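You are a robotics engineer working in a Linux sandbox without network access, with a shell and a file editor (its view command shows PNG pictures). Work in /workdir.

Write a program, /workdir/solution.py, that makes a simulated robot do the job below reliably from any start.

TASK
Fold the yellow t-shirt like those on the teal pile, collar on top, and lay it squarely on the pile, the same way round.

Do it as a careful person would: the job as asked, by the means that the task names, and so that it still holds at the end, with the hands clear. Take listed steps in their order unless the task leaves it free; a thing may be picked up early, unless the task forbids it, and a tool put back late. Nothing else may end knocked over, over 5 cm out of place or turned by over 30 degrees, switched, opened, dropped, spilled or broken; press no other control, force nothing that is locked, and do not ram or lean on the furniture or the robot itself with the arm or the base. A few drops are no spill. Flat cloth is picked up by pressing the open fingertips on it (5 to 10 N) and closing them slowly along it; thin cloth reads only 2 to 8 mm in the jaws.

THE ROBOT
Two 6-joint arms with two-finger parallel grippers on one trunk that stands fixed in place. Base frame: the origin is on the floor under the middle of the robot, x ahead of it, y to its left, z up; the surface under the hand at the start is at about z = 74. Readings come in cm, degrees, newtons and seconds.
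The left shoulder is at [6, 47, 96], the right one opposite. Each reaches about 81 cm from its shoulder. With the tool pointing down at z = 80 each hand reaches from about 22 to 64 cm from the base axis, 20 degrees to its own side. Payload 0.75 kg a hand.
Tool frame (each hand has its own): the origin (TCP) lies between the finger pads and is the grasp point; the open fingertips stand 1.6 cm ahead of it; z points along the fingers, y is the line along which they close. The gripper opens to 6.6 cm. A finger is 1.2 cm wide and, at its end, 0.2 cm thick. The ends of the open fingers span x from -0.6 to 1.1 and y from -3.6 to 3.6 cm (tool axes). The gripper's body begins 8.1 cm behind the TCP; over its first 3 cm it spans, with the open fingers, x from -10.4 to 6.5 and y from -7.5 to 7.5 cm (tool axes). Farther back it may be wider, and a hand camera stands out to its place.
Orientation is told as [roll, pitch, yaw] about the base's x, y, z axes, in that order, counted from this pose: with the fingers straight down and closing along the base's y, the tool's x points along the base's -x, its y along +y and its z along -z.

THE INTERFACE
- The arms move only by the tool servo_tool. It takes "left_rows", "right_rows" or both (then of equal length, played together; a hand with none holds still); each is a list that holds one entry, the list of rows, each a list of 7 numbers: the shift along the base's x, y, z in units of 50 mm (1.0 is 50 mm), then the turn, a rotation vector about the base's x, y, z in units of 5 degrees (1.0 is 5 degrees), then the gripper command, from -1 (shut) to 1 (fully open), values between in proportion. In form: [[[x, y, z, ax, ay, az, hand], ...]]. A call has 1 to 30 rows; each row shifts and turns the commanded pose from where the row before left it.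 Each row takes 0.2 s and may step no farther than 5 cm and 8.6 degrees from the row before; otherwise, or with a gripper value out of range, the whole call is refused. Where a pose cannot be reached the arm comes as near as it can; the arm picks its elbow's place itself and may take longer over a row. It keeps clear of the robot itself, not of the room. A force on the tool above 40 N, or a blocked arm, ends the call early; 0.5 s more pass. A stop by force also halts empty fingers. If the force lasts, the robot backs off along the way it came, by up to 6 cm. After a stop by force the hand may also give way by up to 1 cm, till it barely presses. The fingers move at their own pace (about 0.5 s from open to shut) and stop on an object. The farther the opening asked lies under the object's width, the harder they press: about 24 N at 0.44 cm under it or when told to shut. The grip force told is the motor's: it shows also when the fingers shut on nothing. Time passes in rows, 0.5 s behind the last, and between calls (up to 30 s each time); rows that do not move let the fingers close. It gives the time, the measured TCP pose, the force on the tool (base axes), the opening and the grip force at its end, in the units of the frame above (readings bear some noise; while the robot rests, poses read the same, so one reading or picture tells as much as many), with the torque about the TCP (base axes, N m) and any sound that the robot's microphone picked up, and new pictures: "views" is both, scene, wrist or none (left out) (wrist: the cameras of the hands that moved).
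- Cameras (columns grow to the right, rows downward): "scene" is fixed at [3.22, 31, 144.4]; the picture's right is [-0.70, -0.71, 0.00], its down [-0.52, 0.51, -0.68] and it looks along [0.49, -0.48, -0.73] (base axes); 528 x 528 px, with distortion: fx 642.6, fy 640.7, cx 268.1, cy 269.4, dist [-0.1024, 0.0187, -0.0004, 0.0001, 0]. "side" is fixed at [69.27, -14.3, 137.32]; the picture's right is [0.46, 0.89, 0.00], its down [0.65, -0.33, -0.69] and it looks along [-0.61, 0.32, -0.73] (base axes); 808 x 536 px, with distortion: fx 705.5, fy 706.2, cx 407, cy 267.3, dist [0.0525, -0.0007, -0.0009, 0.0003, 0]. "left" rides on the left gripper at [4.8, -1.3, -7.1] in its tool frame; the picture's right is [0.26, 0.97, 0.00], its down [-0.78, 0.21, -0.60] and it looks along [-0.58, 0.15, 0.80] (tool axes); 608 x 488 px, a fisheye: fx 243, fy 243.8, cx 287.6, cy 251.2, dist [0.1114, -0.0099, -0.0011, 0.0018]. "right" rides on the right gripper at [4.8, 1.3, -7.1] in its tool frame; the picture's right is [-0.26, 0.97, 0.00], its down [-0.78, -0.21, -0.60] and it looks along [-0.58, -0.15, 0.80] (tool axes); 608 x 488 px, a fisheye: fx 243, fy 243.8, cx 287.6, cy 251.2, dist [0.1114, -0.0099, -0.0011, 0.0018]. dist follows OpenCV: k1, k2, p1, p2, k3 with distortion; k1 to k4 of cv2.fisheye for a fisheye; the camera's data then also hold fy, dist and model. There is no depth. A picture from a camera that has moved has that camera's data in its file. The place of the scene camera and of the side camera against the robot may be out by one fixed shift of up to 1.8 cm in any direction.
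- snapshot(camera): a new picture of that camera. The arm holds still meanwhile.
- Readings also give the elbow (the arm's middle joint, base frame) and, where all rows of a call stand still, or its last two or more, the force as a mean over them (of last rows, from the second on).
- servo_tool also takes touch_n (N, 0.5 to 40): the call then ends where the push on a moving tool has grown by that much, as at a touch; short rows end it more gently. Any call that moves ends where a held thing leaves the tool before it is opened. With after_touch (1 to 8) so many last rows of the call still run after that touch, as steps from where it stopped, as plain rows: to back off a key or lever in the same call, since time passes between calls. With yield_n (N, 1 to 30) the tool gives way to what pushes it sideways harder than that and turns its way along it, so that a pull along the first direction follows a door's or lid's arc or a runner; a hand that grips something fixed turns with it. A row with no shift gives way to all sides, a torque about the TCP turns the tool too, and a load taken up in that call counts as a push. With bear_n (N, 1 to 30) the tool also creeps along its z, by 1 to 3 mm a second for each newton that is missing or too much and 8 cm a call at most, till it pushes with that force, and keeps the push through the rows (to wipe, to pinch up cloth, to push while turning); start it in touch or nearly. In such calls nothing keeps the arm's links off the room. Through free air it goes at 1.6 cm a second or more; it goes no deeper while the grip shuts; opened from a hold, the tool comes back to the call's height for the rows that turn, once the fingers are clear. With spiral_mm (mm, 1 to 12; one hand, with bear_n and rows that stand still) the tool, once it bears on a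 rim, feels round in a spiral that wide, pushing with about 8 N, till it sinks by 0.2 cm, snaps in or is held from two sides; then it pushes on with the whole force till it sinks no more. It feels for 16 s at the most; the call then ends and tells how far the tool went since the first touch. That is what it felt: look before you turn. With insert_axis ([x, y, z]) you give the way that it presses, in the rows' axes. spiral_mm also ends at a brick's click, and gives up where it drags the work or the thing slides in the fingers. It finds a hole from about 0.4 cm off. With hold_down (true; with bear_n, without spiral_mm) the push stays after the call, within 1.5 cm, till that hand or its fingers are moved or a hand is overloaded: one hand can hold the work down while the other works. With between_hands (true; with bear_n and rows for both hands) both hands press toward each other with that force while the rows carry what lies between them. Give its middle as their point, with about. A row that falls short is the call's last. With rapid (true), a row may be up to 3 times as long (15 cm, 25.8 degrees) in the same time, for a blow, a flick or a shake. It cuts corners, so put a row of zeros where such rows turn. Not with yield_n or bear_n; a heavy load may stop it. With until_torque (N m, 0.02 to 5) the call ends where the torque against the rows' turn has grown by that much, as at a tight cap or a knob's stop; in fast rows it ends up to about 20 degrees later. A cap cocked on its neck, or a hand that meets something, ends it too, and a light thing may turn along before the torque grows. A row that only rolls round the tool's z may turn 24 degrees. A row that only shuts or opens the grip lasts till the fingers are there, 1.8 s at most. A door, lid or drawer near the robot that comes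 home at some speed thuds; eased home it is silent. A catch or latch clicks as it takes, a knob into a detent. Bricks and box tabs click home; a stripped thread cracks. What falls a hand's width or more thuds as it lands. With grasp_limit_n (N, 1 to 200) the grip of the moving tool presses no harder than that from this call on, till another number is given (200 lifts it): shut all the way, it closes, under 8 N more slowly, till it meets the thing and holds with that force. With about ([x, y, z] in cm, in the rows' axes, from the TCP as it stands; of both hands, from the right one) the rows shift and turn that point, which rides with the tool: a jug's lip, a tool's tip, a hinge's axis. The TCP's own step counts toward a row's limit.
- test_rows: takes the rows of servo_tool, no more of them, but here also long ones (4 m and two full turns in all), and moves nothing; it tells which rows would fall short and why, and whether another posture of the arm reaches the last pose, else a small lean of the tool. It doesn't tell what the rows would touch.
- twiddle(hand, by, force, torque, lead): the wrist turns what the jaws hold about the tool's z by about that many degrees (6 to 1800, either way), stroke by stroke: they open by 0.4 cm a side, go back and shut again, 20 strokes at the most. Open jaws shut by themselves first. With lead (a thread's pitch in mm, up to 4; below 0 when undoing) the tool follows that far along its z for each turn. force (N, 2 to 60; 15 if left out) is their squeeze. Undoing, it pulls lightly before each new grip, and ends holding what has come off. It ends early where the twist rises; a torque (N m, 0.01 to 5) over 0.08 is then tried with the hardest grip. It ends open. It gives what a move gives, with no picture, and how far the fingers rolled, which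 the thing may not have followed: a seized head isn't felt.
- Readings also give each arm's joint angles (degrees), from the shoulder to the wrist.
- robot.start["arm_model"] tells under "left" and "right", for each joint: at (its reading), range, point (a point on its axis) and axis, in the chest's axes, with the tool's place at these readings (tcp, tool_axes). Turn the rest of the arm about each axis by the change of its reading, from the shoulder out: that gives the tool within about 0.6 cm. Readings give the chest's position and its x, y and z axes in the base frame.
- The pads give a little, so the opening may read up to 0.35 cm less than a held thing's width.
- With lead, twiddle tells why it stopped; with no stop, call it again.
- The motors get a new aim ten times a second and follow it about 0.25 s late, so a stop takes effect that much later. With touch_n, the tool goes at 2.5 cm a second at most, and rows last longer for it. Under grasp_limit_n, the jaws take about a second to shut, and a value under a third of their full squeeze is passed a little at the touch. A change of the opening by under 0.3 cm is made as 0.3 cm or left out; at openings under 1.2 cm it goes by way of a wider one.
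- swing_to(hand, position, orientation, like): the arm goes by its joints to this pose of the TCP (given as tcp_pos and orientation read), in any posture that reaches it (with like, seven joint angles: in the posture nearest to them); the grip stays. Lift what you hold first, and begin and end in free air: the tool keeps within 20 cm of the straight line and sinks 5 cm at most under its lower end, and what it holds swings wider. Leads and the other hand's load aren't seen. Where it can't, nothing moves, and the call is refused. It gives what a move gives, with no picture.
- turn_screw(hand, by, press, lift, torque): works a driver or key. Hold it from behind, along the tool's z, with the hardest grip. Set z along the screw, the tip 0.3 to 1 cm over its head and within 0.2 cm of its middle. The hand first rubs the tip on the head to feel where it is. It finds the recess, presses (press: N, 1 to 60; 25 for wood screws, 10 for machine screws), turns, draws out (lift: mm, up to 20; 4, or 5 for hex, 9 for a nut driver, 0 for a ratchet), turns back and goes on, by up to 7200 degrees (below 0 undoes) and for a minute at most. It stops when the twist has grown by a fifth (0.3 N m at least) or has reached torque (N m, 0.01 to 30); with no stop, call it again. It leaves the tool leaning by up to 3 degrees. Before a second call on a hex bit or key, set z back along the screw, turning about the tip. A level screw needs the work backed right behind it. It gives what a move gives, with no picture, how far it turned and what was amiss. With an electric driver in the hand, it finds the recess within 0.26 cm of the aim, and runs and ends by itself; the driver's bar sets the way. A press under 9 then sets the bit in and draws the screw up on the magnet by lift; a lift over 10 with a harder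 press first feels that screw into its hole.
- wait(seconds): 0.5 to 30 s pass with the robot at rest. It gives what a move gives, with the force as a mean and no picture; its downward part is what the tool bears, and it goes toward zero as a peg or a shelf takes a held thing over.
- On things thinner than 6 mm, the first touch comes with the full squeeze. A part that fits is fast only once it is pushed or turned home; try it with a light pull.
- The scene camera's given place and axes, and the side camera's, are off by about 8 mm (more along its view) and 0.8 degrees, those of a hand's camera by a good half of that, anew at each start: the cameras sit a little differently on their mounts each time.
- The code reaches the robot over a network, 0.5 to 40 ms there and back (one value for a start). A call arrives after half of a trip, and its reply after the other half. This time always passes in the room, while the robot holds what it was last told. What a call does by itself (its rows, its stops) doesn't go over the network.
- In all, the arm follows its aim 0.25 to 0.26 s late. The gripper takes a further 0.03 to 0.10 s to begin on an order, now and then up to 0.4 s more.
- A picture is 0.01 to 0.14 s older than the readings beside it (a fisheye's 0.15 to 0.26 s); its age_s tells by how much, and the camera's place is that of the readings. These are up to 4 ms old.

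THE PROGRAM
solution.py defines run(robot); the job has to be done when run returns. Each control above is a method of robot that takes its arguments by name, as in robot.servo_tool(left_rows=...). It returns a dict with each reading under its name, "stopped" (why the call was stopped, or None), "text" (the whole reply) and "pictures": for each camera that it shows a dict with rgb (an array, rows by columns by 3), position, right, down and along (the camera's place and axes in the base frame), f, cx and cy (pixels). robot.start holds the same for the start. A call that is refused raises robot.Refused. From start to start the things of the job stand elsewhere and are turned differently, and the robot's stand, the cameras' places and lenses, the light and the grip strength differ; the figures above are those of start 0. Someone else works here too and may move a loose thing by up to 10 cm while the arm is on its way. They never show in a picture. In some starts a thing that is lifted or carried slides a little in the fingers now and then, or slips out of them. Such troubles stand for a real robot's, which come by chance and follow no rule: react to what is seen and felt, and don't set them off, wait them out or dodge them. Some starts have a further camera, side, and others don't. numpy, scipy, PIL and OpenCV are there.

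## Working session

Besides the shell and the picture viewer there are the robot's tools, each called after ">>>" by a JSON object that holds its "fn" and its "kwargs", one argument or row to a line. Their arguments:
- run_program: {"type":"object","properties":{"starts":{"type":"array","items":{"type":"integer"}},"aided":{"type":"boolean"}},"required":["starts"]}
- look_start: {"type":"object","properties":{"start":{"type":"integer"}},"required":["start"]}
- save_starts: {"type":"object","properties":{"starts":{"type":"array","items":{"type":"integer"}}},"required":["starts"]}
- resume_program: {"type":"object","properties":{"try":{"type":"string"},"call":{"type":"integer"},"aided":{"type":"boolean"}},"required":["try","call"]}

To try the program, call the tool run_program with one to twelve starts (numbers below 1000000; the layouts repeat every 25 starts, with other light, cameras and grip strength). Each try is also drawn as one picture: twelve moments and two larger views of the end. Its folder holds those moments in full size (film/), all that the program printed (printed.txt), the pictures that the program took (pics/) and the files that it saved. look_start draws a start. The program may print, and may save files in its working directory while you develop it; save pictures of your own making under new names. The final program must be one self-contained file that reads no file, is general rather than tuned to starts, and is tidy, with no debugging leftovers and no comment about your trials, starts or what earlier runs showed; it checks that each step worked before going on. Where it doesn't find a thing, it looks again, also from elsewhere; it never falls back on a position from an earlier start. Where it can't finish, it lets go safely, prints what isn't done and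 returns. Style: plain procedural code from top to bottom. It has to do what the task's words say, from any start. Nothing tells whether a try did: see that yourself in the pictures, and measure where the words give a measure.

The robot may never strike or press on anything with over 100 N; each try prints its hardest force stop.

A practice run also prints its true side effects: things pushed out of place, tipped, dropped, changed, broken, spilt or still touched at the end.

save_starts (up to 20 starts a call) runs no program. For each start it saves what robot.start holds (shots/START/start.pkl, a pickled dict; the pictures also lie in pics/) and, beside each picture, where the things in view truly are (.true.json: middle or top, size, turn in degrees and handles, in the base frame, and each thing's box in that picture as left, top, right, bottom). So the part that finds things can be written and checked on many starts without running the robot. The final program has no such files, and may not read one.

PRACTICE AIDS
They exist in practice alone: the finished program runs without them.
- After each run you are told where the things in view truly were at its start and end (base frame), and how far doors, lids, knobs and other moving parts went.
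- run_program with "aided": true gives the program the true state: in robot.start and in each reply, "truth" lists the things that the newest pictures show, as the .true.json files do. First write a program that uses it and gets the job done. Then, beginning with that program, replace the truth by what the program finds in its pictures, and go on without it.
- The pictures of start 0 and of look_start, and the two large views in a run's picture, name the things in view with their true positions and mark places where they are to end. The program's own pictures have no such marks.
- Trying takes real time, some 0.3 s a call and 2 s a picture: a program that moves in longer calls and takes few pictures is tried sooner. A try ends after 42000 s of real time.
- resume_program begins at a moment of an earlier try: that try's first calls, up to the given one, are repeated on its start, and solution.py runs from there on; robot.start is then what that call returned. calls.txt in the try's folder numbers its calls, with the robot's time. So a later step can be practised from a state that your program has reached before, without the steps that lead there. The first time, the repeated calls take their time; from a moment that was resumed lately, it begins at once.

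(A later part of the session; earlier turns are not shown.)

```bash
cd /workdir && wc -l src/*.py dev/*.py && cat dev/build.sh
```

```text
   203 src/a_arm.py
   242 src/b_see.py
   245 src/c_fold.py
    55 src/d_pile.py
    84 dev/common.py
    64 dev/e1.py
   127 dev/e10.py
    19 dev/e11.py
    17 dev/e12.py
    19 dev/e2.py
    66 dev/e3.py
    70 dev/e4.py
    52 dev/e5.py
    47 dev/e6.py
    68 dev/e7.py
    66 dev/e8.py
   118 dev/e9.py
    45 dev/geo.py
    90 dev/hooks.py
    26 dev/kin.py
    51 dev/lib0.py
    17 dev/mont.py
    30 dev/t1.py
     9 dev/t10.py
    47 dev/t2.py
    23 dev/t3.py
    27 dev/t4.py
    10 dev/t5.py
    13 dev/t6.py
    17 dev/t7.py
    18 dev/t8.py
    25 dev/t9.py
    30 dev/vis0.py
  2040 total
#!/bin/sh
# build.sh overlay.py : dev build;  build.sh : final build
cd /workdir; cat src/[a-z]_*.py > solution.py
[ -n "$1" ] && cat dev/hooks.py "$1" >> solution.py
python3 -c "import ast;ast.parse(open('/workdir/solution.py').read())" && wc -l solution.py
```

```bash
cd /workdir && cat src/a_arm.py src/b_see.py
```

```text
"""Fold the yellow t-shirt like those on the teal pile and lay it on the pile.

Lengths are in cm and angles in degrees. A hand's place is seven numbers: the fingertips' x, y, z,
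the heading, the lean of the fingers towards it, their tilt along the closing line, and the opening.
"""
import re

import cv2
import numpy as np
from scipy.optimize import least_squares
from scipy.spatial.transform import Rotation

HANDS = ('left', 'right')
SIDE = {'left': 1, 'right': -1}
TABLE = 74.0
FULL_OPENING = 6.6
TIP = 1.6                      # fingertips ahead of the TCP
WRIST = 21.6                   # wrist centre behind the fingertips
WRIST_REACH = 58.0             # of the wrist centre from the shoulder
ARM_LENGTH = 60.6
LOWEST_UPPER_ARM = 12.5
MOST_LEAN = 47
DOWN = np.diag([-1.0, 1.0, -1.0])
JOINTS = [0, 1, 3, 4, 5, 6]    # the readings that belong to a joint
DROOP = np.array([0.0, 0.45, 0.35, 0.0, 0.0, 0.0])       # a joint settles this far past its command
FRICTION = np.array([0.12, 1.0, 0.55, 0.2, 0.3, 0.0])    # and trails it by this much
# Spread of an arm's flaws: camera turn (3) and shift (3), joint offsets (6), sag of three joints.
FLAW_SPREAD = np.array([0.5] * 3 + [0.6] * 3 + [1.5] * 3 + [3.0] * 3 + [1.0] * 3)


# ---------------------------------------------------------------- the arms

def turn(vector):
    return Rotation.from_rotvec(vector, degrees=True).as_matrix()


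def turn_between(old, new):
    return Rotation.from_matrix(new @ old.T).as_rotvec(degrees=True)


def direction(angle):
    return np.array([np.cos(np.radians(angle)), np.sin(np.radians(angle))])


def bearing(vector):
    return np.degrees(np.arctan2(vector[1], vector[0]))


def read_pose(reading, hand):
    axes = Rotation.from_euler('xyz', reading[hand + '_orientation'], degrees=True).as_matrix() @ DOWN
    return np.array(reading[hand + '_tcp_pos']), axes


def read_joints(reading, hand):
    return np.array(reading[hand + '_joint angles'])[JOINTS]


def make_arm(start, hand):
    model = start['arm_model'][hand]
    chest = np.array(start['chest position'])
    axes = np.array(model['axis'])[JOINTS]
    tcp, tool = read_pose(start, hand)
    return {'at': np.array(model['at'])[JOINTS], 'range': np.array(model['range'])[JOINTS],
            'points': np.array(model['point'])[JOINTS] + chest,
            'axes': axes / np.linalg.norm(axes, axis=1)[:, None], 'tcp': tcp, 'tool': tool,
            'flaws': np.zeros(len(FLAW_SPREAD)), 'trail': np.zeros(6),
            'place': np.r_[tcp + TIP * tool[:, 2], 0, 0, 0, FULL_OPENING]}


def chain(arm, joints):
    """The TCP, the tool's axes, and for each joint its axis and the TCP's motion per radian."""
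    rotation, shift, axes, points = np.eye(3), np.zeros(3), [], []
    for axis, point, step in zip(arm['axes'], arm['points'], turn(arm['axes'] * (joints - arm['at'])[:, None])):
        axes.append(rotation @ axis)
        points.append(rotation @ point + shift)
        shift = shift + rotation @ (point - step @ point)
        rotation = rotation @ step
    tcp = rotation @ arm['tcp'] + shift
    return tcp, rotation @ arm['tool'], np.array(axes), np.cross(axes, tcp - np.array(points))


def joint_error(flaws, motion):
    """How far the joints truly stand from their readings."""
    error = flaws[6:12].copy()
    error[[1, 2, 4]] -= flaws[12:15] * motion[[1, 2, 4], 2] / [50, 30, 20]
    return error


def tool_axes(place):
    return Rotation.from_euler('ZYX', [place[3], -place[4], place[5]], degrees=True).as_matrix() @ DOWN


def within_reach(arm, tip, tool):
    """Whether the arm gets its fingertips there with the elbow bent and the shoulder short of its stop."""
    wrist = tip - WRIST * tool[:, 2] - arm['points'][1]
    span = np.linalg.norm(wrist)
    if span > WRIST_REACH:
        return False
    upper_arm = np.degrees(np.arcsin(wrist[2] / span) + np.arccos(span / ARM_LENGTH))
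    return upper_arm + arm['flaws'][7] + 1.4 * arm['flaws'][12] > LOWEST_UPPER_ARM


def lean_to_reach(rig, hand, place):
    """The place, leaning along its heading as much as the arm needs to get there."""
    arm, place = rig[hand], np.array(place, float)
    away = np.sign(direction(place[3]) @ (place[:2] - arm['points'][1, :2]))
    while not within_reach(arm, place[:3], tool_axes(place)) and away * place[4] < MOST_LEAN:
        place[4] += 0.5 * away
    return place


def pose_at(arm, place):
    """The TCP and the tool's axes at a place, leaning away from the shoulder if the arm needs it."""
    tool = tool_axes(place)
    step = turn(np.r_[0.5 * direction(bearing(place[:2] - arm['points'][1, :2]) - 90), 0])
    while not within_reach(arm, place[:3], tool) and tool[2, 2] < -0.6:
        tool = step @ tool
    return place[:3] - TIP * tool[:, 2], tool


def joints_for(arm, place, joints):
    """The joint readings, near the given ones, at which the hand truly is at this place."""
    goal, goal_tool = pose_at(arm, place)
    for _ in range(40):
        tcp, tool, axes, motion = chain(arm, joints)
        miss = np.r_[goal - tcp, 20 * np.radians(turn_between(tool, goal_tool))]
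        if np.abs(miss).max() < 0.005:
            break
        slope = np.r_[motion.T, 20 * axes.T]
        step = np.degrees(np.linalg.solve(slope.T @ slope + 0.5 * np.eye(6), slope.T @ miss))
        joints = np.clip(joints + step * min(1, 10 / np.abs(step).max()), *(arm['range'] + [3, -3]).T)
    return joints - joint_error(arm['flaws'], motion)


def fingertips(rig, hand):
    """Where the fingertips truly are."""
    arm, joints = rig[hand], read_joints(rig['now'], hand)
    tcp, tool = chain(arm, joints + joint_error(arm['flaws'], chain(arm, joints)[3]))[:2]
    return tcp + TIP * tool[:, 2]


def grip_command(opening):
    return float(np.clip(2 * opening / FULL_OPENING - 1, -1, 1))


def rows_along(rig, hand, places):
    """Rows that lead the hand from where it is through the places, allowing for droop and friction."""
    arm = rig[hand]
    joints = read_joints(rig['now'], hand)
    tcp, tool = chain(arm, joints - DROOP + FRICTION * arm['trail'])[:2]
    rows = []
    for place in places:
        ahead = joints_for(arm, place, joints)
        arm['trail'] = np.clip(arm['trail'] + (ahead - joints) / 0.3, -1, 1)
        next_tcp, next_tool = chain(arm, ahead - DROOP + FRICTION * arm['trail'])[:2]
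        rows.append([*(next_tcp - tcp) / 5, *turn_between(tool, next_tool) / 5, grip_command(place[6])])
        joints, tcp, tool = ahead, next_tcp, next_tool
    return np.array(rows)


def play(rig, rows, **options):
    """Play each hand's rows in one call. Gives the number of rows that ran."""
    rig['now'] = rig['robot'].servo_tool(**{hand + '_rows': [r.tolist()] for hand, r in rows.items()}, **options)
    if 'the other arm' in rig['now']['text']:
        raise RuntimeError("the arms were in each other's way")
    short = re.search(r'out of reach[^\n]*?row (\d+)', rig['now']['text'])
    return int(short.group(1)) if short else len(next(iter(rows.values())))


def move(rig, paths, pace=4.0):
    """Lead each hand through its list of places, by at most pace cm a row. Gives False if it was stopped."""
    paths = {hand: np.array([rig[hand]['place'], *path], float) for hand, path in paths.items()}
    legs = np.array([np.diff(path, axis=0) for path in paths.values()])
    sizes = np.maximum(np.linalg.norm(legs[..., :3], axis=2) / pace, np.linalg.norm(legs[..., 3:6], axis=2) / 7.5)
    counts = np.maximum(np.ceil(sizes.max(axis=0)), 1).astype(int)
    places = {hand: np.concatenate([np.linspace(a, b, n + 1)[1:] for a, b, n in zip(path, path[1:], counts)])
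              for hand, path in paths.items()}
    done = 0
    while done < counts.sum():
        rows = {hand: rows_along(rig, hand, way[done:done + 30]) for hand, way in places.items()}
        sizes = [np.maximum(np.linalg.norm(r[:, :3], axis=1) / 0.98, np.linalg.norm(r[:, 3:6], axis=1) / 1.7)
                 for r in rows.values()]
        parts = np.clip(np.ceil(np.max(sizes, axis=0)), 1, 30).astype(int)
        ends = np.cumsum(parts)
        count = ends[ends <= 30][-1]
        rows = {hand: np.repeat(np.c_[r[:, :6] / parts[:, None], r[:, 6]], parts, axis=0)[:count]
                for hand, r in rows.items()}
        done += 1 + np.searchsorted(ends, play(rig, rows))
        for hand, way in places.items():
            rig[hand]['place'] = way[done - 1]
        if rig['now']['stopped']:
            for hand in places:
                rig[hand]['place'][:3] = fingertips(rig, hand)
            return False
    return True


def changed(place, **changes):
    """A copy of a place with some of its numbers set anew."""
    place = np.array(place, float)
    for name, value in changes.items():
        place[('x', 'y', 'z', 'heading', 'lean', 'tilt', 'opening').index(name)] = value
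    return place


# ---------------------------------------------------------------- the hand cameras

def colour_masks(rgb):
    """Which pixels show yellow cloth, bare wood and teal cloth."""
    image = cv2.GaussianBlur(rgb.astype(np.float32), (0, 0), 1.0) + 3
    red, green, blue = np.moveaxis(np.log(image), 2, 0)
    warm = (image.max(axis=2) > 70) & (red - green > -0.03) & (red - blue > 0.15)
    yellowness = np.clip((2 * green - red - blue) * 200 + 60, 0, 255).astype(np.uint8)
    limit = cv2.threshold(yellowness[warm], 0, 255, cv2.THRESH_OTSU)[0] if warm.any() else 255
    teal = (image.max(axis=2) > 25) & (red - green < -0.2)
    return large_patches(warm & (yellowness > limit)), warm & (yellowness <= limit), large_patches(teal)


def large_patches(mask):
    mask = cv2.morphologyEx(mask.astype(np.uint8), cv2.MORPH_OPEN, np.ones((3, 3), np.uint8))
    _, labels, stats, _ = cv2.connectedComponentsWithStats(mask)
    return (stats[:, cv2.CC_STAT_AREA] > 300)[labels] & (mask > 0)


def border_pixels(inside, outside):
    """Pixels on the border of one mask, where it meets the other and nothing hides it."""
    hidden = cv2.morphologyEx((~inside & ~outside).astype(np.uint8), cv2.MORPH_OPEN, np.ones((3, 3), np.uint8))
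    hidden[[0, -1]] = hidden[:, [0, -1]] = 1
    cross = cv2.getStructuringElement(cv2.MORPH_CROSS, (3, 3))
    border = cv2.morphologyEx(inside.astype(np.uint8), cv2.MORPH_GRADIENT, cross) > 0
    return np.argwhere(border & (cv2.dilate(hidden, np.ones((9, 9), np.uint8)) == 0))[:, ::-1].astype(float)


def pixel_rays(picture, pixels):
    """Unit rays, in the camera's own axes, through pixels of a fisheye picture."""
    flat = (pixels - [picture['cx'], picture['cy']]) / [picture['f'], picture['fy']]
    radius = np.linalg.norm(flat, axis=1) + 1e-9
    angle = radius.copy()
    for _ in range(20):
        angle = radius / np.polyval([*picture['dist'][::-1], 1], angle ** 2)
    return np.c_[flat * (np.sin(angle) / radius)[:, None], np.cos(angle)]


def take_view(rig, hand):
    picture = rig['robot'].snapshot(camera=hand)['pictures'][hand]
    return make_view(rig, hand, picture, rig['now'])


def make_view(rig, hand, picture, reading):
    tcp, tool = read_pose(reading, hand)
    joints = read_joints(reading, hand)
    yellow, wood, teal = colour_masks(picture['rgb'])
    axes = np.array([picture['right'], picture['down'], picture['along']])
    view = {'hand': hand, 'picture': picture, 'joints': joints, 'motion': chain(rig[hand], joints)[3],
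            'mount': (np.array(picture['position']) - tcp) @ tool, 'axes': axes @ tool,
            'yellow': yellow, 'wood': wood, 'teal': teal}
    for name, inside, outside in (('yellow', yellow, wood | teal), ('teal', teal, wood | yellow)):
        rays = pixel_rays(picture, border_pixels(inside, outside))
        view[name + ' rays'] = rays[rays @ axes[:, 2] < -0.4]
    return view


def camera_pose(rig, view, flaws=None):
    """The true place and axes (as rows) of the camera that took a view."""
    arm = rig[view['hand']]
    flaws = arm['flaws'] if flaws is None else flaws
    tcp, tool = chain(arm, view['joints'] + joint_error(flaws, view['motion']))[:2]
    return tcp + tool @ (view['mount'] + flaws[3:6]), view['axes'] @ (tool @ turn(flaws[:3])).T


def on_level(camera, rays, height):
    """Where rays meet a level plane, and how many cm there a pixel's error makes."""
    origin, axes = camera
    rays = rays @ axes
    distance = (height - origin[2]) / rays[:, 2]
    return origin[:2] + rays[:, :2] * distance[:, None], distance / np.sqrt(np.abs(rays[:, 2])) / 243


def pixels_of(rig, view, points):
    origin, axes = camera_pose(rig, view)
    picture, local = view['picture'], (points - origin) @ axes.T
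    radius = np.hypot(local[..., 0], local[..., 1]) + 1e-9
    angle = np.arctan2(radius, local[..., 2])
    scale = angle * np.polyval([*picture['dist'][::-1], 1], angle ** 2) / radius
    pixels = local[..., :2] * scale[..., None] * [picture['f'], picture['fy']] + [picture['cx'], picture['cy']]
    return pixels.astype(np.float32)


def share_of(rig, views, colour, points):
    """For each point, the share of the views seeing it in which it has the colour (nan if none does)."""
    votes = np.zeros((2, *points.shape[:-1]))
    for view in views:
        pixels = pixels_of(rig, view, points)
        for vote, mask in zip(votes, (view[colour], view['yellow'] | view['wood'] | view['teal'])):
            vote += cv2.remap(mask.astype(np.uint8), pixels, None, cv2.INTER_NEAREST)
    return votes[0] / np.where(votes[1] > 0, votes[1], np.nan)


def patch_of(rig, views, colour, height):
    """The points, half a cm apart, of the largest patch of a colour on the table; None if there is none."""
    grid = np.stack(np.meshgrid(np.arange(12, 85, 0.5), np.arange(-75, 55, 0.5), [height], indexing='ij'), -1)[:, :, 0]
    mask = (np.nan_to_num(share_of(rig, views, colour, grid)) > 0.5).astype(np.uint8)
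    count, labels, stats, _ = cv2.connectedComponentsWithStats(mask)
    if count < 2 or stats[1:, cv2.CC_STAT_AREA].max() < 600:
        return None
    return grid[labels == 1 + stats[1:, cv2.CC_STAT_AREA].argmax()][:, :2]


def to_table(frame, points):
    """Points given along and across a frame (x, y, angle), in the base frame."""
    points = np.asarray(points, float)
    return frame[:2] + points[..., :1] * direction(frame[2]) + points[..., 1:2] * direction(frame[2] + 90)


def to_frame(frame, points):
    return (points - frame[:2]) @ np.array([direction(frame[2]), direction(frame[2] + 90)]).T


def beyond(polygon, points):
    """Distance of points from a clockwise polygon's edge, positive outside."""
    sides = np.roll(polygon, -1, axis=0) - polygon
    offsets = points[:, None] - polygon
    along = np.clip((offsets * sides).sum(axis=2) / ((sides ** 2).sum(axis=1) + 1e-9), 0, 1)
    offsets = offsets - along[..., None] * sides
    nearest = np.linalg.norm(offsets, axis=2).argmin(axis=1)
    offsets, sides = offsets[np.arange(len(points)), nearest], sides[nearest]
    return np.linalg.norm(offsets, axis=1) * np.sign(sides[:, 0] * offsets[:, 1] - sides[:, 1] * offsets[:, 0])


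def robust_fit(misses, guess, spread):
    """The numbers near a guess that make the misses (in pixels) small, whatever a few stray ones say."""
    def cost(steps, scale):
        miss = misses(guess + steps * spread) / scale
        return np.r_[np.sign(miss) * np.sqrt(np.log1p(miss ** 2)) * scale / 1.5, steps]

    steps = np.zeros(len(guess))
    for scale in (15, 4, 1.5):
        steps = least_squares(cost, steps, args=(scale,), max_nfev=12).x
    return guess + steps * spread


def some(rays, count):
    return rays[::max(1, len(rays) // count)]


# ---------------------------------------------------------------- the shirt

# Half the outline of a t-shirt, along it from the hem and across it from its middle.
HEM, ARMPIT, CUFF_LOW, CUFF_HIGH, SHOULDER, COLLAR = range(6)
HALF_SHIRT = np.array([[0, 16.9], [26.9, 16.9], [25.2, 20.8], [34.7, 26.8], [40.4, 17.2], [45.0, 6.1],
                       [46.0, 5.7], [44.6, 3.0], [44.35, 0]])
WAIST = 22.0
CLOTH = TABLE + 0.2
FINGER_CORNERS = np.array([[0.85, -3.33], [0.85, 3.33]])     # in the tool's x and y


def shirt_outline(half):
    return np.r_[half, half[-2::-1] * [1, -1]]


def rough_shirt_frame(patch):
    """The hem's middle and the way to the collar, from the patch that the flat shirt covers."""
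    outline = shirt_outline(HALF_SHIRT)
    moments = cv2.moments(outline.astype(np.float32))
    frames = [np.r_[patch.mean(axis=0) - moments['m10'] / moments['m00'] * direction(angle), angle]
              for angle in range(-180, 180, 5)]
    return min(frames, key=lambda frame: np.maximum(beyond(outline, to_frame(frame, patch[::7])), 0).sum())


def finger_rays(views):
    """Rays to the two corners of the open fingertips that are nearest to the camera of these views."""
    view = views[0]
    bright = cv2.GaussianBlur(np.max([each['picture']['rgb'].max(axis=2) for each in views], axis=0), (0, 0), 0.7)
    rays = pixel_rays(view['picture'], np.argwhere(bright < 0.55 * np.percentile(bright, 80))[:, ::-1].astype(float))
    rays = rays[rays @ view['axes'][:, 2] > 0.5]
    x, y = on_level((view['mount'], view['axes']), rays, TIP)[0].T
    return rays[[np.argmax(np.where((side * y > 0) & (x < 4), x - 0.7 * np.abs(y), -np.inf)) for side in (-1, 1)]]


def calibrate(rig, views, frame):
    """Fit both arms' flaws and the flat shirt's frame and size to the views. Gives frame, half outline, miss."""
    rays = [some(view['yellow rays'], 60) for view in views]
    own = {hand: [view for view in views if view['hand'] == hand] for hand in HANDS}
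    corners = {hand: finger_rays(own[hand]) for hand in HANDS}

    def misses(numbers):
        flaws = dict(zip(HANDS, numbers[5:].reshape(2, -1)))
        found = [on_level(camera_pose(rig, view, flaws[view['hand']]), r, CLOTH) for view, r in zip(views, rays)]
        points, grain = (np.concatenate(part) for part in zip(*found))
        result = [beyond(shirt_outline(HALF_SHIRT * numbers[3:5]), to_frame(numbers, points)) / grain]
        for hand, (view, *_) in own.items():
            camera = view['mount'] + flaws[hand][3:6], view['axes'] @ turn(flaws[hand][:3]).T
            result += [(on_level(camera, corners[hand], TIP)[0] - FINGER_CORNERS).ravel() / 0.08] * 8
        return np.concatenate(result)

    guess = np.r_[frame, 1, 1, np.zeros(2 * len(FLAW_SPREAD))]
    numbers = robust_fit(misses, guess, np.r_[5, 5, 10, 0.01, 0.01, FLAW_SPREAD, FLAW_SPREAD])
    for hand, flaws in zip(HANDS, numbers[5:].reshape(2, -1)):
        rig[hand]['flaws'] = flaws
    return numbers[:3], HALF_SHIRT * numbers[3:5], np.percentile(np.abs(misses(numbers)), 75)


def look_from(rig, places):
    """Take each hand to its place and give what its camera sees there."""
    move(rig, {hand: [place, place] for hand, place in places.items()})
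    return [take_view(rig, hand) for hand in places]


def mirrored(x, y, z, heading, lean):
    """A place for the left hand and its mirror image for the right."""
    return {hand: np.array([x, side * y, z, side * heading, lean, 0, FULL_OPENING]) for hand, side in SIDE.items()}


SURVEY = [(34, 17, 100, 10, 10), (47, 15, 91, 35, 0), (54, 12, 92, -35, 30), (31, 13, 88, -70, 20),
          (30, 17, 94, 20, -10), (44, 15, 98, -15, 15)]


def folded_outline(half, folds):
    """The shirt's outline with its sides folded in; folds gives a side's distance at hem, waist and shoulder."""
    halves = []
    for side in (1, -1):
        points = half
        if side in folds:
            near, middle, far = folds[side]
            shoulder = np.interp(far, half[[COLLAR, SHOULDER], 1], half[[COLLAR, SHOULDER], 0])
            points = np.r_[[[0, near], [WAIST, middle], [shoulder, far]], half[COLLAR:]]
        halves.append(points * [1, side])
    return np.r_[halves[0], halves[1][-2::-1]]


def locate_shirt(rig, views, half, frame, folds):
    """Fit the frame and the fold lines of the shirt to the views. Gives frame, folds and the miss."""
    found = [on_level(camera_pose(rig, view), some(view['yellow rays'], 120), CLOTH + 0.1 * len(folds))
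             for view in views]
    points, grain = (np.concatenate(part) for part in zip(*found))

    def unpack(numbers):
        return numbers[:3], dict(zip(folds, numbers[3:].reshape(-1, 3)))

    def misses(numbers):
        return beyond(folded_outline(half, unpack(numbers)[1]), to_frame(numbers, points)) / (grain + 0.1)

    guess = np.r_[frame, np.ravel(list(folds.values()))]
    numbers = robust_fit(misses, guess, np.r_[5, 5, 10, np.full(3 * len(folds), 0.5)])
    return (*unpack(numbers), np.percentile(np.abs(misses(numbers)), 75))
```

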